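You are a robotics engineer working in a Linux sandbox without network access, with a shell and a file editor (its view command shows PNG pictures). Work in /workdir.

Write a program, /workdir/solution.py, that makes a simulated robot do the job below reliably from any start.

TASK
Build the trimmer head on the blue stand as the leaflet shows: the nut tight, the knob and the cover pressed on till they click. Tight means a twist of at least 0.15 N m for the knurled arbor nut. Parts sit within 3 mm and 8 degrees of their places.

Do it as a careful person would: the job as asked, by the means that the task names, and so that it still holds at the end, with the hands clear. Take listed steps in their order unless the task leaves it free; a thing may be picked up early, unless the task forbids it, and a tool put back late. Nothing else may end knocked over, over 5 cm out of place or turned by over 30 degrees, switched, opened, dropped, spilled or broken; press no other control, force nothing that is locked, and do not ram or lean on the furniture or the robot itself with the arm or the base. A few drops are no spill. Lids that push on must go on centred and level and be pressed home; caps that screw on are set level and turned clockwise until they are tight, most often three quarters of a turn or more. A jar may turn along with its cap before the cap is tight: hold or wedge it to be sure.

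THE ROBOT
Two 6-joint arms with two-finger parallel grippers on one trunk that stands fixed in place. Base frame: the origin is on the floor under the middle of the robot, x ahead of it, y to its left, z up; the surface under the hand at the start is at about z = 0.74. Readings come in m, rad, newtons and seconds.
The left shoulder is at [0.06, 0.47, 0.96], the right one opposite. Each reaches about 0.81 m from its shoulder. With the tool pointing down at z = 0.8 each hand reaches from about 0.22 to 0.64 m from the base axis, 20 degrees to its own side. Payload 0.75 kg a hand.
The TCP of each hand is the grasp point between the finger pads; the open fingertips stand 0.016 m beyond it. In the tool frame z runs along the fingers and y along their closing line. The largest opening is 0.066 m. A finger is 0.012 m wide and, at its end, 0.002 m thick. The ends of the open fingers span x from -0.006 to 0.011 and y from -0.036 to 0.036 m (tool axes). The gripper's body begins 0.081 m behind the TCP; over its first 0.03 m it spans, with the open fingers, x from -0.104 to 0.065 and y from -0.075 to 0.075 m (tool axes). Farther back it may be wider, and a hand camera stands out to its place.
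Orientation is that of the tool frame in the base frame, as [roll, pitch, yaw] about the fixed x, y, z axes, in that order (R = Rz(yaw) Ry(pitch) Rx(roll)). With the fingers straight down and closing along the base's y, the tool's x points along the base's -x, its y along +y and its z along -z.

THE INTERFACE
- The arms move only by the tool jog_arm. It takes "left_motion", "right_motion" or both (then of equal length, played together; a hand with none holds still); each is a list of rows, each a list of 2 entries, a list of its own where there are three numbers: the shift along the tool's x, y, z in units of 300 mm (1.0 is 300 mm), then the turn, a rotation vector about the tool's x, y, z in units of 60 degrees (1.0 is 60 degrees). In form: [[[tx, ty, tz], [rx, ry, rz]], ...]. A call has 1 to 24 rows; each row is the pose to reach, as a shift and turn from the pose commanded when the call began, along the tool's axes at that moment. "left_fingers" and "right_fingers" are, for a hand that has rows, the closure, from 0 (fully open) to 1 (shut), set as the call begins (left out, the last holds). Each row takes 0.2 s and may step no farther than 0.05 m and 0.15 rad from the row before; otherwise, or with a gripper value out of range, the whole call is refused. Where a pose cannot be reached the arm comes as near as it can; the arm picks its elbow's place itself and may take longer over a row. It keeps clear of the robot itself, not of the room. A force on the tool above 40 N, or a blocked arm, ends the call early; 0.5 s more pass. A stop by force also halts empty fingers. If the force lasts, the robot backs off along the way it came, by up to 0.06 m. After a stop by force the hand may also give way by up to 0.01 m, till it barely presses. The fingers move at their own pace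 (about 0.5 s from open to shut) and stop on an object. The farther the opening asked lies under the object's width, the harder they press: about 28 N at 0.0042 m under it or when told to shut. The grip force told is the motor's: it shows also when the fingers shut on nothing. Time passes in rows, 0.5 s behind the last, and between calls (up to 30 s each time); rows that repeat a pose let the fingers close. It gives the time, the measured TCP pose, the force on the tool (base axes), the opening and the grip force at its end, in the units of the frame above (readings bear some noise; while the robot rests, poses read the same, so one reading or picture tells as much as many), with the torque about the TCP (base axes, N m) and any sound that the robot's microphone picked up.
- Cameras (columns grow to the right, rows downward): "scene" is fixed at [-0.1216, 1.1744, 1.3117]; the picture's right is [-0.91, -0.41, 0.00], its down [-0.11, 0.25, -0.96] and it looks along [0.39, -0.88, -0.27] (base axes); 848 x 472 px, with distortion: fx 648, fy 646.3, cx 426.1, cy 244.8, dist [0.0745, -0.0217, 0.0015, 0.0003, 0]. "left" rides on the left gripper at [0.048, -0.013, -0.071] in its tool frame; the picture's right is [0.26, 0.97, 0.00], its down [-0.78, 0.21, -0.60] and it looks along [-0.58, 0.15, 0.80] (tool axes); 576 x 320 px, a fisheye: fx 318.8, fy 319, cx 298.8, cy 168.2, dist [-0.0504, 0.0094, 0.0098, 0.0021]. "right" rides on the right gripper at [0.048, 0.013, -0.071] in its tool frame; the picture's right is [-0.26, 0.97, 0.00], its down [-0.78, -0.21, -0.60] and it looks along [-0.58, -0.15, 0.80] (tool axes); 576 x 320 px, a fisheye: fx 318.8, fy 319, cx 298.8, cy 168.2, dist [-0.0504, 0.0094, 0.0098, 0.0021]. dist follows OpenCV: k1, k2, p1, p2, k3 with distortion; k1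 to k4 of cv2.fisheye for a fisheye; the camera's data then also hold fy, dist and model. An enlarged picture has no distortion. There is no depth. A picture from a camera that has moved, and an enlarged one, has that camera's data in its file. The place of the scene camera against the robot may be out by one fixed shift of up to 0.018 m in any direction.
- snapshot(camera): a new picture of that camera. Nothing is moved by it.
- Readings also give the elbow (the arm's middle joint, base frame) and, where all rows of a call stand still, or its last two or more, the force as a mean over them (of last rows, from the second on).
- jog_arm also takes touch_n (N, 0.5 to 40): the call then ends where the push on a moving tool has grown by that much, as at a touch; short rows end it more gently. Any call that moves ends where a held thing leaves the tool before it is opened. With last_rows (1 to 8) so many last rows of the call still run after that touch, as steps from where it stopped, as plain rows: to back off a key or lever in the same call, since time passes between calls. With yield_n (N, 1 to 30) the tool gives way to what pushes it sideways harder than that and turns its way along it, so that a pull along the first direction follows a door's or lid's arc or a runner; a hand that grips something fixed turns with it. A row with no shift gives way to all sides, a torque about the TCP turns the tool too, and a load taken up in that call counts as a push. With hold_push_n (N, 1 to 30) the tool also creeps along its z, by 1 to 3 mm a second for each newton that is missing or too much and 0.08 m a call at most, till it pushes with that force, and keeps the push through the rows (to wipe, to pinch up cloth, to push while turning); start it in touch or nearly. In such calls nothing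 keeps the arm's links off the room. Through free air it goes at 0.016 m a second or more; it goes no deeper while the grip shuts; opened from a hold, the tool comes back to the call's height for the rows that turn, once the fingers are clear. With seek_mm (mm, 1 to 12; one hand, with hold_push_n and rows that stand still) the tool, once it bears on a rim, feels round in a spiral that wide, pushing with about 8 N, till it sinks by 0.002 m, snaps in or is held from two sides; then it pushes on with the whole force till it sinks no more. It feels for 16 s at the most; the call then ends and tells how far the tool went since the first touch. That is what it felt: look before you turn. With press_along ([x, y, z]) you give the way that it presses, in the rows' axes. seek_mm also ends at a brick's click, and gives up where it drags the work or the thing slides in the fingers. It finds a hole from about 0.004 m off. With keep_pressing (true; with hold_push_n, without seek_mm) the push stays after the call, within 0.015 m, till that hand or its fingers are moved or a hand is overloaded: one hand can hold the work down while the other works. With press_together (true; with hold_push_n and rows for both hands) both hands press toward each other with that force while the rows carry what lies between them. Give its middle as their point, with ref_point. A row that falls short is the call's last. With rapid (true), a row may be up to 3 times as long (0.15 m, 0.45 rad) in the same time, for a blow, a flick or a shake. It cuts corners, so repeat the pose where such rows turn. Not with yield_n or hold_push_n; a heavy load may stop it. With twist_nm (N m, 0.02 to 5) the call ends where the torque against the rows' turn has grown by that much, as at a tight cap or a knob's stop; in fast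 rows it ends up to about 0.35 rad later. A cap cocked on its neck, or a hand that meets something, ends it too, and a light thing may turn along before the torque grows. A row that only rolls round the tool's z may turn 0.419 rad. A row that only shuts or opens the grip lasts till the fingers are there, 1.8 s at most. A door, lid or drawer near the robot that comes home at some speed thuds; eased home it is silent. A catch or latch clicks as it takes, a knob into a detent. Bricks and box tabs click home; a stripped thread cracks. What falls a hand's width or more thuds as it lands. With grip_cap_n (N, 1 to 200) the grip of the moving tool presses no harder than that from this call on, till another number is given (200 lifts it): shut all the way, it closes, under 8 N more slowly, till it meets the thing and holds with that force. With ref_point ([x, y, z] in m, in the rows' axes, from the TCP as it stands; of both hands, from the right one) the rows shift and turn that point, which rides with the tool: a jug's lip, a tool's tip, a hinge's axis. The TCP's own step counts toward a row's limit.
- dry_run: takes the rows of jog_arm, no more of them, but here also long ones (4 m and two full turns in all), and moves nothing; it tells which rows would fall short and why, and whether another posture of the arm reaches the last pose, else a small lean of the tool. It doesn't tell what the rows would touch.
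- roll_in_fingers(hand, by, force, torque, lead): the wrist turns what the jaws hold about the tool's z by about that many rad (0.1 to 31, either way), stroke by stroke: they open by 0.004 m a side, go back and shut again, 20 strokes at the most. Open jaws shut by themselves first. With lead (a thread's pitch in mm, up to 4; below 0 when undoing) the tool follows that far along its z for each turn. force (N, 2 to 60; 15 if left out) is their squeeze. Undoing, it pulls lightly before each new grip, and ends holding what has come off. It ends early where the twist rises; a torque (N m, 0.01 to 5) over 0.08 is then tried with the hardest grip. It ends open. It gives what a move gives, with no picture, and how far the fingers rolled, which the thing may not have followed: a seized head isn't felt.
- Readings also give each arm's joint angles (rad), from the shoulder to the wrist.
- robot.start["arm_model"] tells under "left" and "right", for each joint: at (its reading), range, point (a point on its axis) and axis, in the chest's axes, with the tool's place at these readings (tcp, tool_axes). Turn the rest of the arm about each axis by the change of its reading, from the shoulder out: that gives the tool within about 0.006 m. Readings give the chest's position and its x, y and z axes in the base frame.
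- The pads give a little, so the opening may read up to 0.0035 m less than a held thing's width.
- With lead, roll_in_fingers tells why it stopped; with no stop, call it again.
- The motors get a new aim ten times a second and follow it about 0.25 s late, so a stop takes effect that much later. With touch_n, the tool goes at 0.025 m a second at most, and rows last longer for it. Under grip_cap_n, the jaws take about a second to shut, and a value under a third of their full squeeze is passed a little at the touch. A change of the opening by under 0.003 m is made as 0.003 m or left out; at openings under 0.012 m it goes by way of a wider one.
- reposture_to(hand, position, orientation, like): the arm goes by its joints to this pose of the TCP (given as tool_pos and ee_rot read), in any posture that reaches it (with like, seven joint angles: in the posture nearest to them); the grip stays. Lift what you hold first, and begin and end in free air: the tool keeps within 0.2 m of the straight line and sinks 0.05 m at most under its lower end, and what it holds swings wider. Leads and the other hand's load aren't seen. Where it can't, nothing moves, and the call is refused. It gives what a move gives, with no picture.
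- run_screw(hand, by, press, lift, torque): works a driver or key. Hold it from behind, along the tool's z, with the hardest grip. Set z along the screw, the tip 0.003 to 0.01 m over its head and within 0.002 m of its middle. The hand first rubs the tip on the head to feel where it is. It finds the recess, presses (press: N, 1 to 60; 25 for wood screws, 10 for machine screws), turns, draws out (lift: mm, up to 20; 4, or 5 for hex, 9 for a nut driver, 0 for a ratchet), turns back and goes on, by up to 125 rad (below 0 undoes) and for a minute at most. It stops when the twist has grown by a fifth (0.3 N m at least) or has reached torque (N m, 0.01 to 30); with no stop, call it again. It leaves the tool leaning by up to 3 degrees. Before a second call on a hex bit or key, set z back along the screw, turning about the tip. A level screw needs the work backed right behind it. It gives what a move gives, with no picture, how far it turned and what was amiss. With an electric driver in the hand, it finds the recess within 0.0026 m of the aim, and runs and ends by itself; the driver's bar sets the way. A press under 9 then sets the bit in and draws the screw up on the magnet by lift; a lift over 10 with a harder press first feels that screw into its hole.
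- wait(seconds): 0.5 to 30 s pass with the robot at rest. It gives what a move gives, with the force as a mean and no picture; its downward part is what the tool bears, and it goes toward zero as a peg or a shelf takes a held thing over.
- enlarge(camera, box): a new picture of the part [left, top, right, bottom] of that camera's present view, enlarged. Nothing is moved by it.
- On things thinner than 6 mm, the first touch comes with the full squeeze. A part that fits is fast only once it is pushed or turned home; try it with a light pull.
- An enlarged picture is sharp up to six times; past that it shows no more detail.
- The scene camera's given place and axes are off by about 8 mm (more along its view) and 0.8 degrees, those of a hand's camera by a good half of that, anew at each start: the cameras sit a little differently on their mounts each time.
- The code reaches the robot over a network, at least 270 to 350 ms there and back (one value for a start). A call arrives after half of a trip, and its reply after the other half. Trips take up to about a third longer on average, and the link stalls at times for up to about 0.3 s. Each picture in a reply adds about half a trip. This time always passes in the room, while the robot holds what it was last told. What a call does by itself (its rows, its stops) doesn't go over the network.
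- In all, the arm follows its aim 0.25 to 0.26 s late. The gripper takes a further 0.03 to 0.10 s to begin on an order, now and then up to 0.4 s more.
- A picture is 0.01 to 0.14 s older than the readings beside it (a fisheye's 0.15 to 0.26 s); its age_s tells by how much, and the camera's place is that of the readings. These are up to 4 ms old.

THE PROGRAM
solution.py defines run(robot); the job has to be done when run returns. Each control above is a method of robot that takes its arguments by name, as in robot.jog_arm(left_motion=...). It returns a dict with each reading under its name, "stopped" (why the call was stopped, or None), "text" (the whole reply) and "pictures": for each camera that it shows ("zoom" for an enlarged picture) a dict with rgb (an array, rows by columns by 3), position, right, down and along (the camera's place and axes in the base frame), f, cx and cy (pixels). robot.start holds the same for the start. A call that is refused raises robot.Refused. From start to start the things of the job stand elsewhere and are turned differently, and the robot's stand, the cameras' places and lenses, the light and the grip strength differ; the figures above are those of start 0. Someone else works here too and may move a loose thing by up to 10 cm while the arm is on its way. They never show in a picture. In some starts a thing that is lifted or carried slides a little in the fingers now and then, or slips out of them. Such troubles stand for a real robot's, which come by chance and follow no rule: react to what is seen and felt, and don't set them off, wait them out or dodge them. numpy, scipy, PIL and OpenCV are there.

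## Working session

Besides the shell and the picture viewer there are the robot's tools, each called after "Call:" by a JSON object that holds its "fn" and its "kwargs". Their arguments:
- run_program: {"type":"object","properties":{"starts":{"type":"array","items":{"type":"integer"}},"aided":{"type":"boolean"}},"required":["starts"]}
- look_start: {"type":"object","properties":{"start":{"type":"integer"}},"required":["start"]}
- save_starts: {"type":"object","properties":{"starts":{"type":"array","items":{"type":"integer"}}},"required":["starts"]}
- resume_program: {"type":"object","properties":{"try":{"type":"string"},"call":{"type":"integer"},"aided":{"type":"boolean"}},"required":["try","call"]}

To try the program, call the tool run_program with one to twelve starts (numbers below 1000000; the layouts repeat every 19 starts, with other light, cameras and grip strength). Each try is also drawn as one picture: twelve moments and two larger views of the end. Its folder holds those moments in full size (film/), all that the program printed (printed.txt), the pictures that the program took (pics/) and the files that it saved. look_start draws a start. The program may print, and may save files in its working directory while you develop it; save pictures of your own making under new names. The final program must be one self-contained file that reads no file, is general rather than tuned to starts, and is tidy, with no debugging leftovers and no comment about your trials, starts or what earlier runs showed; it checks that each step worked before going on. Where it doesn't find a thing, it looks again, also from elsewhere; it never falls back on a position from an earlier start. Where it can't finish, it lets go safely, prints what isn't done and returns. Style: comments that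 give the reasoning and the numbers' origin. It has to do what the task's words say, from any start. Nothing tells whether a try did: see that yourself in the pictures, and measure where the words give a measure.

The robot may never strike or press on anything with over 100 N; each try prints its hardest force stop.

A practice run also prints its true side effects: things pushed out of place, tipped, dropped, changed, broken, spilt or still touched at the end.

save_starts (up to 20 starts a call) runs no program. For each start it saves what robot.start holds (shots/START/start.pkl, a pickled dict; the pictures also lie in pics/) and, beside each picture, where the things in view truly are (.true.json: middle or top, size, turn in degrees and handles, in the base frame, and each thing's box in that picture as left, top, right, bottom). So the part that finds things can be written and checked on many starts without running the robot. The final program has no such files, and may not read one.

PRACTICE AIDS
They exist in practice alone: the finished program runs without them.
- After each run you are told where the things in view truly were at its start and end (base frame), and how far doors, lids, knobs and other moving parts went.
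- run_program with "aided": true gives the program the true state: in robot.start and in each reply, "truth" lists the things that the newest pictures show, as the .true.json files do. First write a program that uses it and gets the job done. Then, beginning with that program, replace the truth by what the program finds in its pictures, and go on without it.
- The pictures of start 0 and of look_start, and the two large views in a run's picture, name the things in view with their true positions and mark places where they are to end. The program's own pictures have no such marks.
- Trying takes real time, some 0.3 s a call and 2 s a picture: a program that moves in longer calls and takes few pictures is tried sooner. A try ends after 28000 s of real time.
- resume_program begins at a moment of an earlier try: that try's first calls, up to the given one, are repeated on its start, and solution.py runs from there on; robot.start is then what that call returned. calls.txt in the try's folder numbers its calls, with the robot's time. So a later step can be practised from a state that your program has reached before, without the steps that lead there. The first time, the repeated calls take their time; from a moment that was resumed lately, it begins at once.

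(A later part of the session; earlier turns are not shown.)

```bash
cd /workdir && cat src/20_fit* src/25_colour*
```

```text
# ---------------------------------------------------------------------- edge fitting

class View:
    """An enlarged (pinhole) picture; eye is the camera's pose: x right, y down, z along."""

    def __init__(self, picture, eye):
        self.rgb = np.ascontiguousarray(picture["rgb"])
        self.f, self.centre = picture["f"], np.array([picture["cx"], picture["cy"]])
        self.eye = eye
        self.size = self.rgb.shape[0]
        # On a log scale an edge in the shade or on the black spool counts like one in the light.
        self.log = np.log(self.rgb.astype(np.float32) + 25)
        self._slopes = {}

    def project(self, points):
        c = apply(inv(self.eye), points)
        return self.centre + self.f * c[..., :2] / np.maximum(c[..., 2:], 1e-3)

    def shows(self, uv, margin=4):
        return ((uv > margin) & (uv < self.size - 1 - margin)).all(-1)

    def slopes(self, blur):
        """The picture's gradients, and the strength that grain alone gives them."""
        if blur not in self._slopes:
            soft = cv2.GaussianBlur(self.log, (0, 0), blur)
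            gx = cv2.Sobel(soft, cv2.CV_32F, 1, 0, scale=1 / 8)
            gy = cv2.Sobel(soft, cv2.CV_32F, 0, 1, scale=1 / 8)
            grain = float(np.median(np.linalg.norm(gx[::4, ::4], axis=2)))
            self._slopes[blur] = gx, gy, grain
        return self._slopes[blur]

    def crossings(self, uv, normals, reach):
        """Up to six edges along each normal: their offsets (px) and how clear they are (0 to 1)."""
        gx, gy, grain = self.slopes(1.0)
        t = np.arange(-reach - 1, reach + 2)
        along = np.c_[-normals[:, 1], normals[:, 0]]
        sx = sy = 0
        for side in (-2.0, 0.0, 2.0):   # a short stretch of the edge averages the grain out
            at = (uv + side * along)[:, None] + t[None, :, None] * normals[:, None]
            at = at.astype(np.float32)
            sx = sx + cv2.remap(gx, at, None, cv2.INTER_LINEAR) / 3
            sy = sy + cv2.remap(gy, at, None, cv2.INTER_LINEAR) / 3
        nx, ny = normals[:, 0, None, None], normals[:, 1, None, None]
        across = np.linalg.norm(sx * nx + sy * ny, axis=2)
        askew = np.linalg.norm(sy * nx - sx * ny, axis=2)
        a, b, c = across[:, :-2], across[:, 1:-1], across[:, 2:]
        strength = np.where((b >= a) & (b > c), np.maximum(b - 2 * askew[:, 1:-1], 0), 0)
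        offset = t[1:-1] + 0.5 * (a - c) / np.minimum(a - 2 * b + c, -1e-9)
        best = np.argsort(-strength, axis=1)[:, :6]
        strength = np.take_along_axis(strength, best, 1)
        level = 0.008 + 1.5 * grain
        return np.take_along_axis(offset, best, 1), strength ** 2 / (strength ** 2 + level ** 2)

    @cached_property
    def maps(self):
        """For 12 directions of an edge's normal, at a quarter size: is such an edge near?"""
        gx, gy, grain = self.slopes(1.5)
        xx, yy, xy = (gx * gx).sum(2), (gy * gy).sum(2), (gx * gy).sum(2)
        angle, strength = 0.5 * np.arctan2(2 * xy, xx - yy), np.sqrt(xx + yy)
        grid = np.mgrid[:self.size, :self.size][::-1].astype(np.float32)
        step = np.array([np.cos(angle), np.sin(angle)])
        ridge = np.ones(strength.shape, bool)
        for side in (-1, 1):
            ridge &= strength >= cv2.remap(strength, *(grid + side * step), cv2.INTER_LINEAR)
        clear = ridge * strength ** 2 / (strength ** 2 + (0.012 + 2 * grain) ** 2)
        n, maps = self.size // 4, []
        for k in range(12):
            like = np.exp(-0.5 * (wrap(angle - k * np.pi / 12, np.pi) / 0.2) ** 2)
            small = (clear * like)[:4 * n, :4 * n].reshape(n, 4, n, 4).max((1, 3)).astype(np.float32)
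            near, far = cv2.dilate(small, np.ones((3, 3))), cv2.dilate(small, np.ones((5, 5)))
            maps.append(np.pad(0.3 * small + 0.4 * near + 0.3 * far, MAP_RIM))
        return maps


MAP_RIM = 60        # cells of padding, which let an outline slide over the picture's border
RAY_STEPS = np.r_[np.arange(0.7, 12, 0.7), np.arange(12, 100, 1.8)]   # mm; no wall is under 2 mm


def seen_edges(view, shape, T, screens=()):
    """The edge points of shape at T that neither it nor a screen (shape, pose) hides."""
    eye = apply(inv(T), view.eye[:3, 3]) / MM
    P, D = shape.edges(eye)
    keep = view.shows(view.project(apply(T, P * MM)))
    P, D = P[keep], D[keep]
    toward = (eye - P) / np.linalg.norm(eye - P, axis=1, keepdims=True)
    rays = P[:, None] + RAY_STEPS[None, :, None] * toward[:, None]
    # An edge that points at the camera shrinks to a dot.
    hidden = shape.hides(rays, -0.25).any(1) | (np.abs((D * toward).sum(1)) > 0.97)
    P, D, toward = P[~hidden], D[~hidden], toward[~hidden]
    # A ring seen edge-on stacks many points on one line; points within 0.9 mm count once.
    cells = np.round(view.project(apply(T, P * MM)) * norm(eye) / view.f / 0.9)
    keep = np.sort(np.unique(cells @ [1, 1e4], return_index=True)[1])
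    P, D, toward = P[keep], D[keep], toward[keep]
    steps = np.r_[RAY_STEPS, np.arange(100, norm(eye), 3)]
    for other, at in screens:
        into = inv(at) @ T
        start, way = apply(into, P * MM) / MM, toward @ into[:3, :3].T
        aside = np.cross(UP * other.height / 2 / MM - start, way)
        hidden = np.linalg.norm(aside, axis=1) < other.extent / MM + 1
        rays = start[hidden, None] + steps[None, :, None] * way[hidden, None]
        short = steps < np.linalg.norm(eye - P[hidden], axis=1, keepdims=True) - 20
        hidden[hidden] = (other.hides(rays, 0.3) & short).any(1)
        P, D, toward = P[~hidden], D[~hidden], toward[~hidden]
    return P * MM, D


def outline(view, T, P, D):
    uv = view.project(apply(T, P))
    d = view.project(apply(T, P + 1e-4 * D)) - uv
    d /= np.maximum(np.linalg.norm(d, axis=1, keepdims=True), 1e-9)
    return uv, np.c_[-d[:, 1], d[:, 0]]


class Fit:
    """A fitted pose, and how well the picture bears out each visible edge point (0 to 1)."""

    def __init__(self, T, support=()):
        self.T, self.count = T, len(support)
        self.score = float(np.sum(support)) / (self.count + 10)     # a few points prove little
        self.evidence = float(np.sum(support)) - 0.25 * self.count  # what is beyond chance


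def firmness(shift_sd, tilt_sd, turn_sd, axis=UP):
    """Information matrix of a pose known to these spreads; turn is about axis."""
    along = np.outer(axis, axis)
    info = np.zeros((6, 6))
    info[:3, :3] = np.eye(3) / np.square(shift_sd)
    info[3:, 3:] = (np.eye(3) - along) / tilt_sd ** 2 + along / turn_sd ** 2
    return info


def refine(view, shape, T, prior, screens=(), reaches=(14, 7, 4, 3)):
    """Gauss-Newton on the distances between the model's edges and the picture's, which are
    sought within ever fewer pixels."""
    anchor = T
    for reach in reaches:
        P, D = seen_edges(view, shape, T, screens)
        if len(P) < 12:
            return Fit(T)
        uv, normals = outline(view, T, P, D)
        offsets, clear = view.crossings(uv, normals, reach)
        for spread in (reach / 2, reach / 2.6, reach / 3.3):
            W = apply(T, P)
            c = apply(inv(view.eye), W)
            pull = np.c_[normals, -(normals * c[:, :2]).sum(1) / c[:, 2]] * (view.f / c[:, 2:])
            pull = pull @ view.eye[:3, :3].T
            J = np.c_[pull, np.cross(W - T[:3, 3], pull)]
            miss = offsets - ((view.project(W) - uv) * normals).sum(1)[:, None]
            like = clear * np.exp(-0.5 * (miss / spread) ** 2)
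            pick = like.argmax(1)[:, None]
            miss, like = np.take_along_axis(miss, pick, 1)[:, 0], np.take_along_axis(like, pick, 1)[:, 0]
            # Neighbouring points share their errors, so each counts as 2.5 spreads unsure.
            w = like / (2.5 * spread) ** 2
            info = J.T @ (w[:, None] * J)
            T = nudged(T, np.linalg.solve(info + prior, J.T @ (w * miss) + prior @ gap(T, anchor)))
    miss = offsets - ((view.project(apply(T, P)) - uv) * normals).sum(1)[:, None]
    return Fit(T, (clear * np.exp(-0.5 * (miss / 1.3) ** 2)).max(1))


def slide(view, shape, T, radius, screens=()):
    """Shifts the model's outline over the picture by up to radius (m); gives the best
    match and the pose moved there, across the line of sight."""
    P, D = seen_edges(view, shape, T, screens)
    if len(P) < 12:
        return 0.0, T
    step = max(1, len(P) // 250)
    uv, normals = outline(view, T, P[::step], D[::step])
    depth = apply(inv(view.eye), T[:3, 3])[2]
    n = min(int(radius * view.f / depth / 4) + 1, MAP_RIM)
    bins = np.round(np.arctan2(normals[:, 1], normals[:, 0]) / np.pi * 12).astype(int) % 12
    total = np.zeros((2 * n + 1, 2 * n + 1), np.float32)
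    for (x, y), k in zip((uv // 4).astype(int) + MAP_RIM - n, bins):
        total += view.maps[k][y:y + 2 * n + 1, x:x + 2 * n + 1]
    y, x = np.unravel_index(total.argmax(), total.shape)
    move = view.eye[:3, :2] @ np.array([x - n, y - n]) * 4 * depth / view.f
    return float(total[y, x]) / (len(uv) + 10), pose(T[:3, :3], T[:3, 3] + move)


def search(view, shape, guesses, radius, spreads, screens=(), tries=4):
    """The best fit within radius of any guessed pose; spreads are of their distance and tilt."""
    slid = sorted((slide(view, shape, T, radius, screens) for T in guesses), key=lambda s: -s[0])
    fits = [refine(view, shape, T, prior_for(shape, T, *spreads), screens) for _, T in slid[:tries]]
    return max(fits, key=lambda fit: fit.score)


def prior_for(shape, T, shift_sd, turn_sd):
    """The picture tells nothing of a plain round part's turn, so that is pinned."""
    return firmness(shift_sd, turn_sd, 2 * turn_sd if shape.fold else 1e-3, T[:3, 2])


def resting_turns(shape):
    """Turns to every way in which a part may rest on a flat top. Rests that differ only in
    which end is which look so much alike that one of them will do."""
    spins = np.arange(6) * np.pi / 3 if shape is SPRING else [0]
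    return [rot(UP * k * np.pi / 12) @ R @ rot(UP * turn) for R in shape.rests[::2] for turn in spins
            for k in range(12 if shape is EYELET or R is not UPRIGHT else 1)]


def leaning_turns(shape):
    """Turns to every tilt in which a part may come to lean on something."""
    step = 22.5 if shape is EYELET else 15 if len(shape.rests) > 1 else 11
    spins = np.arange(0, 180, step) * DEG if shape is EYELET else [0]
    return [rot(flat(way) * tilt) @ rot(UP * turn)
            for tilt in np.arange(step, 91 if len(shape.rests) > 1 else 34, step) * DEG
            for way in np.arange(0, 2 * np.pi, step * DEG / np.sin(tilt)) for turn in spins]


def best_turned(view, shape, fit, screens, margin):
    """Rings fit at any turn; this finds the one at which the key, slots or coils fit too."""
    if shape is EYELET or not shape.fold:
        return fit
    guesses = [fit.T @ spin(k * np.pi / 18 / shape.fold) for k in range(36)]
    turned = search(view, shape, guesses, 3 * MM, (0.004, 0.05), screens)
    return turned if turned.evidence > fit.evidence + margin else fit


def identify(view, shape, point, radius, levels, screens):
    """Fits a part of unknown pose that is seen near point and rests at one of these heights."""
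    eye = view.eye[:3, 3]
    ray = (point - eye) / (point - eye)[2]

    def best_of(turns):
        guesses = [shape.centred(R, eye + ray * (level + shape.drop(R) - eye[2]))
                   for R, level in product(turns, levels)]
        fit = search(view, shape, guesses, radius, (0.004, 0.1), screens, tries=6)
        if shape is EYELET and end_evidence(view, shape, fit.T, screens) < 0:
            fit = refine(view, shape, shape.flipped(fit.T), firmness(0.002, 0.1, 0.1), screens, (4, 3))
        return best_turned(view, shape, fit, screens, 0)

    fit = best_of(resting_turns(shape))
    if fit.score < shape.sure + 0.22 and not isinstance(shape, Head):
        # Seen edge-on, a washer would fit any seam of the table.
        leaning = best_of([R for R in leaning_turns(shape) if shape is not WASHER or abs(R[:, 2] @ unit(ray)) > 0.5])
        if leaning.score > fit.score + 0.06:
            return leaning
    return fit


def settled(view, shape, T, levels, screens):
    """A fitted pose, bettered by knowing that a part which seems to lie flat does so, and
    most likely on one of the levels."""
    flat_down = shape.rested(T)
    if flat_down is None:
        return T
    middle = shape.middle(flat_down)
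    ray = middle - view.eye[:3, 3]
    miss = min((level + shape.drop(flat_down[:3, :3]) - middle[2] for level in levels), key=abs)
    if abs(miss) < 3 * MM:
        flat_down = shift(*ray * miss / ray[2]) @ flat_down
    return refine(view, shape, flat_down, firmness([0.005, 0.005, MM], 0.003, 0.03), screens, (5, 3)).T


def end_evidence(view, shape, T, screens):
    """Above 0 if the picture shows the part's ends as T has them, below 0 if swapped."""
    as_is, swapped = [refine(view, shape, at, firmness(MM, 0.02, 0.02), screens, (4, 3))
                      for at in (T, shape.flipped(T))]
    return as_is.evidence - swapped.evidence


# ------------------------------------------------------------------- clues by colour

# Tests on a pixel's log red / green (r), log blue / green (b) and log brightness (v), each less
# that of the wooden table, which takes out the light and the camera's cast. The bounds lie
# midway between the values measured on the parts and on what is round them.
COLOURS = {
    "green": lambda r, b, v: np.hypot(r + 0.28, b - 0.23) < 0.055,
    "blue": lambda r, b, v: (r < -0.3) & (b > 0.42),
    "purple": lambda r, b, v: (r > -0.05) & (b > 0.48),
    "brass": lambda r, b, v: (b < -0.2) | ((v > 0.15) & (r < -0.1) & (b < 0.1)),
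    "grey": lambda r, b, v: (b > 0.285) & (b < 0.43) & (r > -0.3) & (r < -0.1) & (v > -1.1),
    "black": lambda r, b, v: (b > 0.2) & (r < -0.1) & (v < -0.5),
    "wire": lambda r, b, v: (np.abs(v - cv2.medianBlur(v, 5)) > 0.05) & (r < 0) & (b > 0) & (b < 0.43),
}
CELL = 0.002
GRID = np.mgrid[0.15:0.9:CELL, -0.75:0.75:CELL].transpose(1, 2, 0)     # the table, seen from above


def fisheye(lens, eye, points):
    """Where points lie in a hand camera's whole picture."""
    c = apply(inv(eye), points)
    aside = np.linalg.norm(c[..., :2], axis=-1, keepdims=True) + 1e-12
    angle = np.minimum(np.arctan2(aside, c[..., 2:]), 1.4)
    bent = angle * np.polyval(list(lens["dist"])[::-1] + [1], angle ** 2)
    return [lens["cx"], lens["cy"]] + lens["f"] * bent * c[..., :2] / aside


def free_pixels(lens, eye, screens, margin=6):
    """The part of a hand camera's whole picture that these (shape, pose) pairs leave free."""
    free = np.ones(lens["rgb"].shape[:2], np.uint8)
    for shape, T in screens:
        for lump in shape.lumps:
            cv2.fillConvexPoly(free, cv2.convexHull(fisheye(lens, eye, apply(T, lump)).astype(np.int32)), 0)
    return cv2.erode(free, disc(margin))


def sampled(mask, pixels):
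    return cv2.remap(mask.astype(np.float32), pixels.astype(np.float32), None, cv2.INTER_LINEAR)


class Glance:
    """A hand camera's whole picture, for finding where to look closer."""

    def __init__(self, picture, eye, screens):
        self.lens, self.eye = picture, eye
        log = np.log(cv2.GaussianBlur(picture["rgb"], (0, 0), 0.6).astype(np.float32) + 8)
        tints = np.array([log[..., 0] - log[..., 1], log[..., 2] - log[..., 1], log.mean(2)])
        wood = (tints[0] > 0.1) & (tints[1] < -0.2) & (tints[1] > -0.7)
        usual = np.array([0.2, -0.34, 5.0], np.float32)
        self.tints = tints - (np.median(tints[:, wood], 1) if wood.mean() > 0.03 else usual)[:, None, None]
        self.free = free_pixels(picture, eye, screens)

    def from_above(self, colour, z, known=()):
        """Where on the level plane at z the picture shows that colour (None: anything)."""
        mask = self.free * free_pixels(self.lens, self.eye, known, 2)
        if colour:
            mask *= COLOURS[colour](*self.tints)
        return sampled(mask, fisheye(self.lens, self.eye, np.dstack([GRID, np.full(GRID.shape[:2], z)])))

    def clues(self, shape, known=()):
        """Patches of the part's colour and size that belong to nothing known, as (strength,
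        point); a full one has 0.45."""
        z = TABLE + 5 * MM + min(shape.height / 2, 0.02) * (shape.colour != "blue")
        patch = self.from_above(shape.colour, z, known)
        if shape.colour in ("blue", "wire"):    # fills in the stand's grey hub and the spring's bore
            patch = cv2.morphologyEx(patch, cv2.MORPH_CLOSE, disc(0.5 * shape.radius / CELL))
        size = 0.6 * shape.extent / CELL
        match = cv2.GaussianBlur(patch, (0, 0), size) - cv2.GaussianBlur(patch, (0, 0), 2 * size)
        peaks = (match == cv2.dilate(match, disc(4))) & (match > 0.04)
        return [(float(strength), np.r_[xy, z]) for strength, xy in zip(match[peaks], GRID[peaks])]


def disc(radius):
    return cv2.getStructuringElement(cv2.MORPH_ELLIPSE, (2 * int(radius) + 1,) * 2)


def find_boards(glances):
    """The green boards, as (shape, pose) pairs."""
    green, seen = (sum(glance.from_above(colour, BOARD_TOP) for glance in glances) for colour in ("green", None))
    mask = cv2.morphologyEx((green > 0.3 * np.maximum(seen, 1)).astype(np.uint8), cv2.MORPH_OPEN, disc(3))
    count, labels = cv2.connectedComponents(mask)
    boards = []
    for label in range(1, count):
        cells = GRID[labels == label]
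        if len(cells) * CELL ** 2 > 0.012:      # a board has 0.04 square metres, less what lies on it
            middle, sides, degrees = cv2.minAreaRect((cells / MM).astype(np.float32))
            boards.append((slab("board", *np.add(sides, 2), 9),
                           shift(*np.multiply(middle, MM), TABLE) @ spin(degrees * DEG)))
    return boards
```

```bash
cd /workdir && cat src/30_arm* src/40_cal*
```

```text
# ------------------------------------------------------------------------------ arms

# From each joint to the next one with the arm straight up, as the robot's arm model has it.
LINKS = np.array([[0, 0, 0], [0.05955, 0, 0.3], [0, 0, 0.3], [0, 0, 0], [0, 0, 0.19975], [0, 0, 0]])
JOINTS = [0, 1, 3, 4, 5, 6]     # the third of the seven readings is a dummy
STIFFNESS = np.array([66, 185, 290, 70, 250, 20])   # N m / rad: force readings against aim less angle
# Where the hand cameras are said to sit on their tools (the mean of their given poses).
MOUNTS = {"left": pose(rot([-0.5438, -0.4190, 1.2641]), [0.0492, -0.0123, -0.0714]),
          "right": pose(rot([-0.4477, -0.5827, 1.7595]), [0.0467, 0.0123, -0.0718])}
# The middle between the fingertips' ends, in the tool frame. All hand poses below are of this point.
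TIP = shift(0.0027, 0.0, 0.0174)
WRIST_TO_TIP = LINKS[4, 2] + TIP[2, 3]
OPEN = 0.066
# Upper arm and forearm add up to 0.606 m; the rest is room for the aim's lead.
STRETCH = 0.592
SQUINT = 0.47       # from the fingers' direction to that in which the camera sees their tips


def hand_down(facing, lean=0.0):
    """Fingers down, the camera looking toward heading facing, the tips leaning that way."""
    return rot(UP * facing) @ rot([0, -lean, 0]) @ np.diag([-1.0, 1.0, -1.0])


def lifted(poses, heights):
    poses = np.array(poses)
    poses[..., 2, 3] += heights
    return poses


class Arm:
    """One arm, steered by its joints.

    Each joint is a spring to its aim with dry friction: it stands still until the aim leads
    by some milliradians. The class keeps track of the aim and adds that lead to it."""

    def __init__(self, robot, side):
        self.robot, self.side = robot, side
        self.mirror = 1 if side == "right" else -1
        self.shoulder = np.array([0.06, -0.47 * self.mirror, 0.96])
        self.axes = np.array([[0, 0, self.mirror], [0, 1, 0]])[[0, 1, 1, 0, 1, 0]]
        self.limits = np.array(robot.start["arm_model"][side]["range"])[JOINTS]
        self.offsets = np.zeros(6)      # true joint angles less the read ones
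        self.mount, self.fingertips = MOUNTS[side], TIP
        self.lens = robot.start["pictures"][side]
        self.drift = np.zeros(6)        # how far the dead bands lie off their usual places
        self.load = self.grasp = None   # the part in the hand, and how it was taken
        self.hold = None                # its pose from the fingertips
        self.shut, self.clicks = False, 0
        self.read(robot.start)
        self.aim = self.q.copy()

    # --- kinematics

    def tool(self, q, point=(0, 0, 0)):
        """The tool's pose at these joint angles, and the Jacobian of a point of it."""
        T, axes, pivots = shift(*self.shoulder), [], []
        for axis, link, angle in zip(self.axes, LINKS, q):
            axes.append(T[:3, :3] @ axis)
            pivots.append(T[:3, 3])
            T = T @ pose(rot(axis * angle)) @ shift(*link)
        return T, np.vstack([np.cross(axes, apply(T, point) - pivots).T, np.array(axes).T])

    def tips(self, q=None):
        return self.tool((self.q if q is None else q) + self.offsets)[0] @ self.fingertips

    def eye(self, q=None):
        return self.tool((self.q if q is None else q) + self.offsets)[0] @ self.mount

    def jacobian(self, q, point=(0, 0, 0)):
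        return self.tool(q + self.offsets, apply(self.fingertips, point))[1]

    def solve(self, tools):
        """Joint angles for a stack of tool poses, and how far each puts the wrist from the shoulder."""
        wrist = tools[:, :3, 3] - LINKS[4, 2] * tools[:, :3, 2] - self.shoulder
        upper, fore, crank = norm(LINKS[1]), LINKS[2, 2], np.arctan2(LINKS[1, 0], LINKS[1, 2])
        stretch = np.linalg.norm(wrist, axis=1)
        bend = np.arccos(np.clip((stretch ** 2 - upper ** 2 - fore ** 2) / (2 * upper * fore), -1, 1))
        waist = np.arctan2(wrist[:, 1], wrist[:, 0])
        slope = np.arccos(wrist[:, 2] / stretch) - np.arctan2(fore * np.sin(bend), upper + fore * np.cos(bend))
        M = Rotation.from_euler("zy", np.c_[-waist, -slope - bend]).as_matrix() @ tools[:, :3, :3]
        return np.c_[self.mirror * waist, slope - crank, bend + crank,
                     self.mirror * np.arctan2(M[:, 1, 2], M[:, 0, 2]), np.arccos(np.clip(M[:, 2, 2], -1, 1)),
                     self.mirror * np.arctan2(M[:, 2, 1], -M[:, 2, 0])], stretch

    def postures(self, poses):
        """The joint readings that truly put the fingertips at these poses, the stretch, and
        which are possible. A straight wrist is singular, so it is kept bent."""
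        q, stretch = self.solve(poses @ inv(self.fingertips))
        q -= self.offsets
        inside = ((q > self.limits[:, 0] + 0.02) & (q < self.limits[:, 1] - 0.02)).all(1)
        return q, stretch, inside & (q[:, 4] > 0.12) & (q[:, 2] > 0.4) & (stretch < STRETCH + 0.006)

    def strain(self, poses):
        """What it costs to work at these poses: the arm's tremor grows toward full stretch,
        and the wrist steers badly when it is nearly straight or rolled far."""
        q, stretch, possible = self.postures(poses)
        possible &= (stretch < STRETCH) & (q[:, 4] > 0.3) & (np.abs(q[:, 3]) < 1.9) & (np.abs(q[:, 5]) < 2.9)
        cost = ((np.maximum(stretch - 0.54, 0) / 0.04) ** 2 + (np.maximum(0.6 - q[:, 4], 0) / 0.3) ** 2
                + 0.1 * q[:, 3] ** 2 + 0.04 * q[:, 5] ** 2)
        return np.where(possible, cost, np.inf)

    def need(self, T):
        q, _, possible = self.postures(T[None])
        if not possible[0]:
            raise Trouble(f"the {self.side} arm does not reach {np.round(T[:3, 3], 3)}")
        return q[0]

    def distance(self, points):
        return np.linalg.norm((points - self.shoulder)[..., :2], axis=-1)

    def bearing(self, point):
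        return heading(point - self.shoulder)

    def drawn_in(self, T, stretch=STRETCH):
        """T moved level toward the shoulder, as far as is needed to be within reach."""
        wrist = apply(T @ inv(self.fingertips), -LINKS[4]) - self.shoulder
        excess = norm(wrist[:2]) - np.sqrt(stretch ** 2 - wrist[2] ** 2)
        return shift(*-max(excess, 0) * flat(heading(wrist))) @ T

    def steered(self, q, point, goal):
        """q with the wrist turned so that a point of the hand is plumb over goal. Shoulder and
        elbow jump by millimetres when they are reversed, the wrist does not."""
        q = q.copy()
        for _ in range(2):
            miss = (goal - apply(self.tips(q), point))[:2]
            q[3:5] += np.linalg.solve(self.jacobian(q, point)[:2, 3:5], miss)
        return q

    # --- readings and commands

    def read(self, reply):
        name = self.side + "_"
        T = pose(Rotation.from_euler("xyz", reply[name + "ee_rot"]).as_matrix(), reply[name + "tool_pos"])
        # The tool's pose is read ten times finer than the joint angles are.
        coarse, fine = np.array(reply[name + "joint angles"])[JOINTS], self.solve(T[None])[0][0]
        self.q = fine if np.abs(fine - coarse).max() < 0.03 else coarse
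        self.force = np.array(reply[name + "contact_force"])
        self.moment = np.array(reply[name + "moment"])
        self.width = reply[name + "gripper_width"]
        self.listen(reply)

    def listen(self, reply):
        heard = [line for line in reply["text"].splitlines() if line.startswith("heard")]
        self.clicks += any("snap" in line or "click" in line for line in heard)
        return reply

    def dead_band(self, q):
        """The middle and the half width of the leads at which the joints stand still. The
        shoulder's grow with the weight's lever. (Measured as aim less reading, in free air.)"""
        lever = 0.306 * np.sin(q[1]) + 0.3 * np.sin(q[1] + q[2])
        return (self.drift + [0, -0.038 * lever, -0.008, 0, 0, 0],
                np.array([0.006, 0.028 * lever, 0.007, 0.003, 0.0025, 0.006]))

    def lead_for(self, force):
        """The lead with which the joints make the fingertips press with this force. A lead
        straight down would also shove sideways as hard, since the joints differ in stiffness."""
        return self.jacobian(self.q)[:3].T @ force / STIFFNESS

    def anchor(self, q):
        """Brings the arm to rest at q by an absolute command, which makes the aim known."""
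        aim = q + self.dead_band(q)[0]
        T = self.tool(aim)[0]
        self.read(self.robot.reposture_to(
            hand=self.side, position=list(T[:3, 3]), like=list(np.insert(aim, 2, 0)),
            orientation=list(Rotation.from_matrix(T[:3, :3]).as_euler("xyz"))))
        self.aim = aim

    def play(self, aims, **options):
        """Sends joint aims, one a row. Tells whether they ran to their end without the asked stop."""
        for first in range(0, len(aims), 24):
            base, rows = inv(self.tool(self.aim)[0]), []
            for aim in aims[first:first + 24]:
                D = base @ self.tool(aim)[0]
                rows.append([list(D[:3, 3] / 0.3), list(rotvec(D[:3, :3]) / (np.pi / 3))])
            reply = self.robot.jog_arm(**{self.side + "_motion": rows}, **options)
            self.read(reply)
            self.aim = np.array(aim)
            if reply["stopped"]:    # the aim is then a pose that the arm passed on its way
                self.aim = self.q
                with suppress(self.robot.Refused):
                    self.anchor(self.q)
            if self.load and (self.width < 1.5 * MM or "left the tool" in (reply["stopped"] or "")):
                part, self.load = self.load, None
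                part.lose(self.tips() @ self.hold)
                raise Trouble(f"the {part.shape.name} slipped out of the fingers")
            if reply["stopped"]:
                if "twist_nm" in options and "torque grew" in reply["stopped"]:
                    return False
                raise Trouble(reply["stopped"])
        return True

    def rows_to(self, start, end, stride=0.04):
        """Joint angles from start to end, in steps that a row may take."""
        rates = np.array([self.tool(start + share * (end - start))[1] @ (end - start) for share in (0, 0.5, 1)])
        n = int(np.linalg.norm(rates.reshape(3, 2, 3) / [[stride], [0.125]], axis=2).max()) + 1
        return [start + (end - start) * k / n for k in range(1, n + 1)]

    def follow(self, poses, stride):
        """Takes the fingertips through these poses in straight lines, each joint with its lead."""
        end, line = self.need(poses[-1]), []
        for a, b in zip([self.tips()] + poses, poses):
            way = gap(a, b)
            n = int(max(norm(way[:3]) / stride, norm(way[3:]) / 0.13)) + 1
            line += [self.drawn_in(nudged(a, way * k / n)) for k in range(1, n + 1)]
        path, _, possible = self.postures(np.array(line))
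        start, aims, before, way = self.q, [self.aim], self.q, np.zeros(6)
        for q in [*path[:-1][possible[:-1]], end]:
            way = np.where(np.abs(q - before) > 1e-5, np.sign(q - before), way)
            middle, half = self.dead_band(q)
            aims += self.rows_to(aims[-1], q + middle + way * half)
            before = q
        self.play(aims[1:])
        # A joint that slid ends at its dead band's edge; this keeps track of where the band lies.
        lead = self.aim - self.q - middle
        expected = np.where((self.q - start) * way > 0.002, way * half, np.clip(lead, -half, half))
        self.drift += np.clip(lead - expected, -0.008, 0.008) * [0.5, 0.5, 0.5, 0.2, 0.25, 0.3]

    def line_to(self, T):
        self.follow([T], 0.008)

    def rise(self, height):
        self.line_to(self.drawn_in(raised(self.tips(), height)))

    def headroom(self, poses, terrain):
        """How far the hand and its load have to be raised at these poses to pass over everything."""
        points = np.vstack([Fingers(self.width).skin, HAND_BODY])
        if self.load:
            points = np.vstack([points, apply(self.hold, self.load.shape.skin[::7])])
        return np.maximum(0.018 - terrain.room(poses, points, 15), 0)

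    def travel(self, T, terrain):
        """Up as far as the things on the way make it necessary, across, and down to T."""
        if self.shut and not self.load:     # a step was broken off, perhaps with the fingers on the stand
            self.grip(self.width + 0.01)
        start, end = [self.need(self.drawn_in(raised(at, 0.015))) for at in (self.tips(), T)]
        poses = np.array([self.tips(q) for q in [start] + self.rows_to(start, end, 0.025)])
        z = poses[:, 2, 3] + self.headroom(poses, terrain)
        z = np.minimum(np.maximum.accumulate(z), np.maximum.accumulate(z[::-1])[::-1])
        z = np.max([z, np.r_[z[1:], 0], np.r_[0, z[:-1]]], 0)
        self.follow([self.drawn_in(at) for at in lifted(poses, z - poses[:, 2, 3])] + [raised(T, 0.01), T], 0.03)

    def parked(self):
        return pose(hand_down(0), self.shoulder + [0.25, 0, 0.07])

    def start_up(self):
        self.anchor(self.need(self.parked()))
        self.grip(OPEN)

    def grip(self, opening):
        """Sets the fingers' opening, 0 to grip; the arm rests in the middle of its dead bands."""
        self.shut = opening == 0
        if self.shut or abs(min(opening, OPEN) - self.width) > 1.5 * MM:
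            rest = self.rows_to(self.aim, self.q + self.dead_band(self.q)[0])
            self.play(rest + rest[-1:] * 3, **{self.side + "_fingers": float(np.clip(1 - opening / OPEN, 0, 1))})

    # --- moves in touch

    def sink(self, T, point, depth, sway, turns):
        """One step down, a point of the hand kept plumb over where T has it. The wrist circles
        meanwhile: at rest the friction is so high that no chamfer would guide the part."""
        q = self.need(self.drawn_in(raised(self.tips(), -depth), STRETCH + 0.005))
        q[0] = self.q[0]
        q[5] += gap(self.tips(q), T)[3:] @ self.jacobian(q)[3:, 5]
        q = self.steered(q, point, apply(T, point))
        middle, half = self.dead_band(q)
        end = q + middle + half * np.clip((q - self.q) / 0.002, -1, 1) * [0, 0.7, 0.7, 0, 0, 1]
        n, aims = 6 * turns + 2, []
        for k in range(1, n + 1):
            swerve = sway / WRIST_TO_TIP * min(1, 1.3 * np.sin(np.pi * k / n)) * flat(k * np.pi / 3)
            aims.append(self.aim + (end - self.aim) * min(1, k / 4) + np.r_[0, 0, 0, swerve])
        self.play(aims)

    def lower(self, T, point=(0, 0, 0), floor=0.0, patience=0, entry=0.0):
        """Lowers the hand toward T till it is floor above it or bears on something, and gives
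        its height over T. A step of 2.8 mm that is held up pushes with about 4 N, too little
        to turn a part in the pads. With patience, it then feels round in wider circles."""
        def off():
            return apply(self.tips(), point) - apply(T, point)

        lag = np.zeros(3)       # by how much the steps tend to miss
        stalls, extra, sway, feeling = 0, 0.0, 1.2 * MM, False
        for _ in range(2):
            if off()[2] > entry and norm(off()[:2]) > 2 * MM:
                self.sink(T, point, 0, sway, 1)
        for _ in range(50):
            height = off()[2]
            if height < floor + 0.8 * MM:
                break
            step = min(5 * MM if 9 * MM < height < entry - 6 * MM else 2.8 * MM, height - floor + 0.3 * MM)
            self.sink(shift(*-lag[:2]) @ T, point, step + lag[2] + extra, sway, 3 if feeling else 1)
            miss, engaged = off() - (height - step) * UP, patience > 0 and off()[2] < entry + 2 * MM
            slow = miss[2] > 0.7 * step
            if slow:
                # Friction alone reads up to 3.5 N. Under that, a joint may merely have stuck.
                bears = self.force[2] > 3.7 or extra > 2 * MM
                stalls, extra = stalls + bears, extra + 1.5 * MM * (not bears)
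                if stalls > patience or (engaged and off()[2] < 1.8 * MM):
                    break
            else:
                stalls, extra = 0, 0.0
                lag = np.clip(lag + 0.35 * miss * (not engaged), [-3 * MM, -3 * MM, -MM], 3 * MM)
            feeling = slow and engaged
            sway = min(sway + MM, 4 * MM) if feeling else min(sway, 2.2 * MM)
        return off()[2]

    def press(self):
        """Presses down ever harder, up to just under the robot's stop at 40 N, till it clicks."""
        aside = np.zeros(3)
        for newtons in 9, 15, 21, 26, 30, 33, 35:
            aim = self.q + self.dead_band(self.q)[0] + self.lead_for(aside - newtons * UP)
            self.play(self.rows_to(self.aim, aim, 0.004) + [aim])
            aside[:2] += 0.4 * self.force[:2]
            if self.clicks or norm(self.force) > 34:
                break
        self.play(self.rows_to(self.aim, self.q + self.dead_band(self.q)[0], 0.01))

    def drag(self, way):
        """Moves the fingertips level by way against friction, and gives the way they came. Each
        step adds to the push what the last fell short, and to the leads what the hand strayed."""
        start, along, push, lead = self.tips(), unit(way), 4.0, np.zeros(6)
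        done = wanted = 0.0
        with suppress(Trouble):
            for _ in range(int(norm(way) / 0.01) + 8):
                push = np.clip(push + np.clip(300 * (wanted - done), -1, 3), 0, 22)
                lead = 0.85 * lead + 0.5 * (self.need(shift(*along * done) @ start) - self.q)
                wanted = min(done + 0.012, norm(way))
                q = self.need(shift(*along * wanted) @ start)
                self.play(self.rows_to(self.aim, q + self.dead_band(q)[0] + lead + self.lead_for(push * along), 0.006))
                done = (self.tips() - start)[:3, 3] @ along
                if done > norm(way) - 0.003 or self.tips()[2, 3] > start[2, 3] + 6 * MM or norm(self.force) > 33:
                    break
        self.play(self.rows_to(self.aim, self.q + self.dead_band(self.q)[0], 0.01))
        return (self.tips() - start)[:3, 3] * [1, 1, 0]

    def roll(self, angle, axis, depth=0.0, **options):
        """Rolls the hand to this angle (clockwise from above) and lowers it by the shoulder.
        The fingertips lie 3 mm off the last joint's axis, so the wrist keeps them over axis."""
        turn = self.mirror * angle - self.q[5]
        way = np.array([0, -depth / self.jacobian(self.q)[2, 1], 0, 0, 0, turn])
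        middle, half = self.dead_band(self.q)
        lead = middle + half * np.sign(way)
        n = max(int(abs(turn) / 0.4) + 1, 4)
        aims = [self.steered(self.q + way * k / n, (0, 0, 0), axis) + lead for k in range(1, n + 1)]
        return self.play(aims + aims[-1:], rapid=True, **options)

    def stroke(self, point, angle, **options):
        """Rolls the open fingers back round point, grips, turns clockwise by angle and lets go.
        Gives how far they turned, and whether the asked twist stopped them."""
        high = self.tips()[2, 3] - point[2]
        self.roll(-angle / 2, point, high - np.sign(high) * MM if abs(high) > 2 * MM else 0)
        self.grip(0)
        if self.width < 0.015:
            raise Trouble("the fingers missed the nut")
        start = self.q[5]
        resisted = not self.roll(angle / 2, point, **options)
        self.grip(0.028)
        return abs(self.q[5] - start), resisted

    # --- the hand's camera

    def gaze(self, point, distance, turn=0.0, lean=0.0, off=SQUINT, lowest=TABLE + 0.13):
        """A hand pose whose camera sees point from about so far, off rad from the fingers'
        direction. Turn is from facing outward."""
        camera = apply(inv(self.fingertips), self.mount[:3, 3])
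        ray = unit([-np.tan(off), camera[1] / camera[2], 1])
        for outward in np.arange(0, 0.55, 0.05):
            R = rot(np.cross(flat(self.bearing(point)), UP) * outward) @ hand_down(self.bearing(point) + turn, lean)
            high_enough = (lowest - point[2] + (R @ camera)[2]) / -(R @ ray)[2]
            T = pose(R, point - R @ (camera + ray * max(distance, high_enough)))
            if self.postures(T[None])[1][0] < 0.575:
                break
        return self.drawn_in(T, 0.58)

    def screens(self):
        """What the hand puts in its own camera's way."""
        held = [(self.load.shape, self.tips() @ self.hold)] if self.load else []
        return [(Fingers(self.width), self.tips())] + held

    def glance(self):
        picture = self.listen(self.robot.snapshot(camera=self.side))["pictures"][self.side]
        return Glance(picture, self.eye(), self.screens())

    def look(self, point, radius):
        """An enlarged picture of what lies within radius of a point, as far as it is in view."""
        size = np.array(self.lens["rgb"].shape[1::-1])
        half = self.lens["f"] * np.arctan2(radius, norm(point - self.eye()[:3, 3]))
        half = int(np.clip(half, 48, size[1] // 2))     # under 48 px it gets no sharper
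        x, y = np.clip(fisheye(self.lens, self.eye(), point), half, size - half).astype(int).tolist()
        reply = self.robot.enlarge(camera=self.side, box=[x - half, y - half, x + half, y + half])
        return View(self.listen(reply)["pictures"]["zoom"], self.eye())


# ----------------------------------------------------------------------- calibration

def fit_fingers(arm):
    """The open fingertips' pose in the frame of the hand's camera."""
    view = arm.look(apply(arm.tips(), [0, 0, -0.028]), 0.039)
    view.eye = MOUNTS[arm.side]
    guesses = [shift(z=z * MM) @ TIP for z in range(-12, 13, 3)]
    fit = search(view, Fingers(arm.width), guesses, 0.016, (0.005, 0.01))
    fit.T = inv(view.eye) @ fit.T
    return fit


def calibrate(sightings, fingers):
    """Finds each arm's joint offsets and camera mount from sightings of the level stand.

    A sighting is (arm, joint readings, the stand's pose in the camera's frame, stay); those
    of one stay show the stand at one place. Gives each sighting's misfit in metres."""
    arms = list(fingers)
    stays = sorted({stay for *_, stay in sightings})
    guess = [np.r_[arm.offsets, gap(MOUNTS[arm.side], arm.mount)] for arm in arms]
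    for stay in stays:
        T = [arm.eye(q) @ C for arm, q, C, s in sightings if s == stay][-1]
        guess.append([T[0, 3], T[1, 3], heading(T[:, 0])])

    def misfits(x):
        for arm, d in zip(arms, x[:12 * len(arms)].reshape(-1, 12)):
            arm.offsets, arm.mount = d[:6].copy(), nudged(MOUNTS[arm.side], d[6:])
            arm.fingertips = arm.mount @ fingers[arm]
        places = dict(zip(stays, x[12 * len(arms):].reshape(-1, 3)))
        misses = []
        for arm, q, C, stay in sightings:
            seen, (px, py, turn) = arm.eye(q) @ C, places[stay]
            turn = heading(seen[:, 0]) + wrap(turn - heading(seen[:, 0]), np.pi)
            misses.append(gap(shift(px, py, TABLE) @ spin(turn), seen))
        return np.array(misses)

    def residuals(x):
        # Spreads: of a fit to one picture, of the joints' errors, of the mounts, of the fingers.
        parts = [(misfits(x) / [4e-4, 4e-4, 4e-4, 0.0025, 0.0025, 0.02]).ravel()]
        for arm, d in zip(arms, x[:12 * len(arms)].reshape(-1, 12)):
            parts += [d / np.repeat([0.04, 0.04, 0.008, 0.008], 3),
                      gap(TIP, arm.fingertips) / np.repeat([6e-4, 0.006], 3)]
        return np.concatenate(parts)

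    x = least_squares(residuals, np.concatenate(guess), loss="soft_l1", f_scale=1.5, x_scale=0.01).x
    return np.linalg.norm(misfits(x)[:, :3], axis=1)
```

```bash
cd /workdir && cat src/50_* src/60_*
```

```text
# ------------------------------------------------------------------------ free space

def hand_body():
    """Points on the gripper's body, its camera and the wrist, from the fingertips. The first
    two blocks are the body's given bounds."""
    blocks = [(-107, 62, 75, 98), (-107, 62, 75, 130), (30, 62, 30, 80), (-45, 45, 45, 217)]
    return MM * np.array([(x, y, -back) for far, near, side, back in blocks
                          for x in np.linspace(far, near, (near - far) // 20 + 2)
                          for y in np.linspace(-side, side, side // 10 + 2)])


HAND_BODY = hand_body()


class Terrain:
    """A map, in cells of 1 mm, of the heights that the hand has to stay above.

    The hand comes and goes plumb, so what is clear at the bottom is clear all the way."""

    CORNER, SIZE = np.array([0.0, -0.85]), (950, 1700)

    def __init__(self, things, outline):
        z = np.full(self.SIZE, TABLE, np.float32)
        for shape, T in things:
            points = apply(T, shape.skin)
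            np.maximum.at(z, self.cells(points), points[:, 2].astype(np.float32))
        self.outline = outline
        # The leaflet (0.27 m high, leaning back by 20 degrees) and the baskets stand at least
        # 25 mm beyond the work's outline, never on the robot's side of it.
        beyond = self.distances(np.vstack([outline, [(0, -0.7, 0), (0, 0.7, 0)]]))
        z = np.maximum(z, TABLE + np.clip((beyond - 0.025) / 0.35, 0, 0.27))
        z[:195] = np.maximum(z[:195], 0.84)     # the robot's own platform
        self.maps = {0: z}

    def heights(self, points, margin):
        """The greatest height within a margin (mm) of each point."""
        if margin not in self.maps:
            self.maps[margin] = cv2.dilate(self.maps[0], disc(margin))
        return self.maps[margin][self.cells(points)]

    def cells(self, points):
        cells = ((points[..., :2] - self.CORNER) / MM + 0.5).astype(np.int32)
        return tuple(np.clip(cells[..., k], 0, self.SIZE[k] - 1) for k in range(2))

    def distances(self, points):
        """A map of the distance to the points' convex hull."""
        outside = np.ones(self.SIZE, np.uint8)
        cv2.fillConvexPoly(outside, cv2.convexHull(np.column_stack(self.cells(points)[::-1])), 0)
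        return cv2.distanceTransform(outside, cv2.DIST_L2, 5) * np.float32(MM)

    @cached_property
    def outside(self):
        """A map of the distance from the work's outline."""
        return self.distances(self.outline)

    def room(self, poses, points, margin):
        """At each pose, the least height of these points of the hand over the map."""
        rooms = []
        for first in range(0, len(poses), 500):
            T = poses[first:first + 500]
            P = points @ T[:, :3, :3].transpose(0, 2, 1) + T[:, None, :3, 3]
            rooms.append((P[..., 2] - self.heights(P, margin)).min(1))
        return np.concatenate(rooms + [[]])

    def sunk(self, shape, T):
        """How far an error of seeing has put a part's underside below what it rests on."""
        points = apply(T, shape.skin)
        underside = points[points[:, 2] < points[:, 2].min() + 0.5 * MM]
        return np.clip(np.median(self.heights(underside, 0) - underside[:, 2]), 0, 5 * MM)

    def cost(self, poses, opening):
        """Infinite where the hand would touch something, 1 where a finger comes within 5 mm."""
        fingers = Fingers(opening).skin
        cost = np.where(self.room(poses, HAND_BODY, 5) < 2 * MM, np.inf, 0)
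        for margin, worse in (5, 1), (1, np.inf):
            test = np.flatnonzero(cost == (worse > 1))
            cost[test[self.room(poses[test], fingers, margin) < 0]] = worse
        return cost

    def spots(self, radius, arms):
        """Level free places for a part, those that both arms reach best first."""
        points = np.mgrid[0.24:0.8:0.01, -0.6:0.6:0.01, 0:1].reshape(3, -1).T
        # The table is sure to go on for 0.1 m round the work's outline.
        points = points[self.outside[self.cells(points)] < 0.05]
        round_it = np.array([share * (radius + 0.01) * flat(a) for share in np.linspace(0, 1, 6)
                             for a in np.arange(0, 2 * np.pi, 0.2)])
        heights = self.heights(points[:, None] + round_it, 5)
        points[:, 2] = heights[:, 0]
        points = points[(np.ptp(heights, axis=1) < MM) & (points[:, 2] < BOARD_TOP + MM)]
        spots = []
        for point in points[np.argsort(np.max([arm.distance(points) for arm in arms], 0))]:
            if all(norm(point - other) > 0.03 + 0.002 * len(spots) for other in spots):
                spots.append(point)
        return spots[:18]


# -------------------------------------------------------------------------- planning

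# How a part is held and seated (mm).
#   grip: height of the point that the fingers aim at; depths: how far their tips may pass it,
#   best first; width: of the part there; on, z: the part that the seat is reckoned from, and
#   the height on it; entry: the height over the seat where the part starts to engage; short:
#   the height from which it may be let slide home; guided: the same if it is held up.
Handling = namedtuple("Handling", "grip depths width on z entry short guided")
HANDLING = {
    STAND: Handling(23, (3,), 41.5, None, 0, 0, 0, 0),          # by its hub
    HOUSING: Handling(37, (10, 5), 4, STAND, 30, 21.5, 0, 2.2),
    WASHER: Handling(1.5, (6, 4.5, 1.2), 31.8, STAND, 35, 16.5, 10, 10),
    NUT: Handling(8, (5, 2), 20.3, STAND, 47, 4.5, 0, 2.2),     # on the start of the thread
    EYELET: Handling(10, (3, 0), 10, HOUSING, 12.9, 29.1, 9, 12),
    SPRING: Handling(14, (4, -1), 26.6, STAND, 38, 16, 4, 10),
    SPOOL: Handling(33, (5,), 37.7, STAND, 42, 30, 0, 18),
    KNOB: Handling(11, (5,), 39.5, SPOOL, 42, 8, 0, 4),
    COVER: Handling(19, (4.5,), 52.7, HOUSING, 35, 31, 0, 4),
}
SLOT = 45.3 * MM        # from the housing's axis to the middle of a seated eyelet
RELEASE = 8 * MM        # the fingers let go by this much at a seat, where there is little room
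REGRIP = 4.0            # the cost of putting a part down and taking it anew
TURNS = np.array([spin(k * np.pi / 12) for k in range(24)])

Grasp = namedtuple("Grasp", "G width opening cost")     # G: the fingertips' pose in the part's frame


def grasps_of(shape):
    """The ways to hold a part. A round part's all close along its y; its turns supply the rest."""
    how = HANDLING[shape]
    sides = [(np.eye(4), how.width)]
    if shape is HOUSING:        # by its wall, away from the slots
        sides = [(spin(a) @ shift(y=45.8 * MM), how.width) for a in np.r_[-54:55:18, 126:235:18] * DEG]
    elif shape is EYELET:       # by its faces, across its flanges or by its ends
        sides = [(spin(np.pi / 2), how.width), (np.eye(4), 18), (pose(ON_Y[0]), 20)]
    leans = sorted({(sign * lean + 90 * k) % 360 for sign in (1, -1) for k in [0, 2, 1, 3][:len(shape.rests)]
                    for lean in (0, 10, 20, 30, 40, 45, 50, 55, 60)})
    play, grasps = 20 if shape is HOUSING else 14, []
    for (side, width), facing, lean, depth in product(sides, (0, np.pi), np.radians(leans), how.depths):
        # Of leaning fingertips, only the lower corners get down beside a washer that lies flat.
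        corner = np.clip(-8 * np.sin(2 * lean), -5.5, 5.5) if shape is WASHER and depth < how.grip else 0
        G = shift(z=how.grip * MM) @ side @ pose(hand_down(facing, lean)) @ shift(corner * MM, 0, depth * MM)
        grasps.append(Grasp(G, width * MM, min((width + play) * MM, OPEN), 0.6 * how.depths.index(depth)))
    return grasps


def turned_level(T, direction=UP):
    """A round part's pose, turned about its own axis till its y is square to direction."""
    return T @ spin(heading(T[:3, :3].T @ direction))


def handling_costs(arms, terrain, places, grasps, seating=None):
    """The cost of each arm's holding a part by each grasp at each place. For seats, seating is
    the part's Handling."""
    poses = places[:, None] @ np.array([grasp.G for grasp in grasps])
    openings = np.array([grasp.width + RELEASE if seating else grasp.opening for grasp in grasps])
    openings = np.broadcast_to(openings, poses.shape[:2])
    lean, roll = np.arccos(np.clip(-poses[..., 2, 2], -1, 1)), np.abs(poses[..., 2, 1])
    # A camera that looks nearly level sees the parts' rings edge-on, and makes little of them.
    slant = np.arccos(-poses[..., 2, :3] @ unit([-np.tan(SQUINT), 0, 1]))
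    awkward = 4 * roll + (np.maximum(slant - 68 * DEG, 0) / (10 * DEG)) ** 2
    cost = np.full(poses.shape[:2] + (len(arms),), np.inf)
    # The hand comes down plumb, so the line on which the fingers close has to be nearly level.
    fair = (lean < 62 * DEG) & (roll < 0.35)
    if fair.any():
        above = (seating.entry + 10) * MM if seating else 0.02
        for k, arm in enumerate(arms):
            strain = np.maximum(arm.strain(poses[fair]), arm.strain(lifted(poses[fair], above)))
            cost[fair, k] = (strain + 0.7 * lean[fair] ** 2) * (4 if seating else 1) + awkward[fair]
    if seating:
        poses = lifted(poses, seating.short * MM)
    for opening in np.unique(openings):
        test = np.isfinite(cost).any(2) & (openings == opening)
        cost[test] += terrain.cost(poses[test], opening)[:, None]
    return cost


class Plan:
    """The cheapest way of a part to one of its seats, or with no seats, to a free spot.

    A part that lies on its side, or that the nearer arm cannot seat, is put down on the way
    and gripped anew. That is a shortest path through places and grasps, found by iteration."""

    def __init__(self, arms, shape, terrain, seats):
        self.arms, self.shape, self.terrain = arms, shape, terrain
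        self.grasps = grasps_of(shape)
        seats = list(seats) + [shape.flipped(seat) for seat in seats if shape.either_end]
        self.places = np.array([seat @ TURNS if shape.round else seat for seat in seats]).reshape(-1, 4, 4)
        self.seats = len(self.places)
        self.costs = handling_costs(arms, terrain, self.places, self.grasps, HANDLING[shape])
        self.to_go = np.zeros(self.seats)       # the cost from each place on

    def add_spots(self, upright_only):
        rests = self.shape.rests[:1 + self.shape.either_end] if upright_only else self.shape.rests
        spots = self.terrain.spots(max(self.shape.radius, 0.02), self.arms)
        places = np.array([self.shape.centred(turn[:3, :3] @ R, spot + self.shape.drop(R) * UP)
                           for spot in spots for R in rests for turn in TURNS]).reshape(-1, 4, 4)
        costs = laying = handling_costs(self.arms, self.terrain, places, self.grasps)
        if self.shape is WASHER:    # it is gripped so deep that the fingertips land first, and drops the rest
            laying = handling_costs(self.arms, self.terrain, lifted(places, 4 * MM), self.grasps)
        self.places, self.costs = np.concatenate([self.places, places]), np.concatenate([self.costs, laying])
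        self.to_go = np.r_[self.to_go, np.full(len(places), np.inf)]
        if not self.seats:
            self.to_go = np.where(places[:, 2, 2] > 0.9, 0, REGRIP)
            return
        on_end = self.shape.round & (np.abs(places[:, 2, 2]) > 0.9)
        for _ in range(4):
            to_go = REGRIP + (costs + self.once_held()).min((1, 2))
            any_turn = to_go.reshape(-1, len(TURNS)).min(1).repeat(len(TURNS))
            self.to_go[self.seats:] = np.where(on_end, any_turn, to_go)

    def once_held(self):
        """The cost from each arm's holding the part by each grasp on."""
        onward = (self.costs + self.to_go[:, None, None]).min(0, initial=np.inf)
        return onward + [[grasp.cost] for grasp in self.grasps]

    def pick(self, T, terrain, failed):
        """The arm, the grasp and the hand's pose with which to take the part that lies at T;
        if possible, with the fingers on other sides of it than in the hand poses that failed."""
        starts = turned_level(T) @ TURNS if self.shape.round else T[None]
        narrow = [grasp._replace(opening=grasp.width + 7 * MM) for grasp in self.grasps]
        on_top = lifted(starts, terrain.sunk(self.shape, T))
        here = np.array([handling_costs(self.arms, terrain, on_top, self.grasps),
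                         handling_costs(self.arms, terrain, on_top, narrow) + 1])
        poses = starts[:, None] @ np.array([grasp.G for grasp in self.grasps])
        for other in failed:
            here += 3 * (poses[..., :3, 1] @ other[:3, 1])[..., None] ** 8
        if not (here + self.once_held()).min() < here.min() + REGRIP + 1 and len(self.places) == self.seats:
            self.add_spots(upright_only=T[2, 2] > 0.8)
        total = here + self.once_held()
        if np.isinf(total.min()):
            raise Trouble(f"there is no way to take the {self.shape.name} from where it lies")
        kind, start, index, arm = np.unravel_index(total.argmin(), total.shape)
        return self.arms[arm], (self.grasps, narrow)[kind][index], poses[start, index]

    def put(self, arm, may_seat):
        """The hand's pose at the best place for what it holds, and whether that is a seat."""
        hold = arm.hold
        if self.shape.round:
            hold = turned_level(hold, np.cross([0, 1, 0], hold[:3, 2]))

        def costs(places, drop, seating=None):
            grasp = arm.grasp._replace(G=inv(hold))
            return handling_costs([arm], self.terrain, lifted(places, drop), [grasp], seating).ravel()

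        # A part that was gripped deeper than planned may drop by that much; farther if need be.
        drop = (6 if self.shape is WASHER else 3) * MM
        total = costs(self.places[:self.seats], drop, HANDLING[self.shape]) + (0 if may_seat else np.inf)
        if np.isinf(total).all() and len(self.places) == self.seats:
            self.add_spots(upright_only=False)
        spots = self.places[self.seats:]
        total = np.r_[total, np.minimum(costs(spots, drop), costs(spots, 0.012) + 3 * REGRIP)]
        total += np.minimum(self.to_go, 10 * REGRIP)
        if np.isinf(total).all():
            raise Trouble(f"there is no place to put the {self.shape.name}")
        return self.places[total.argmin()] @ inv(hold), total.argmin() < self.seats
```

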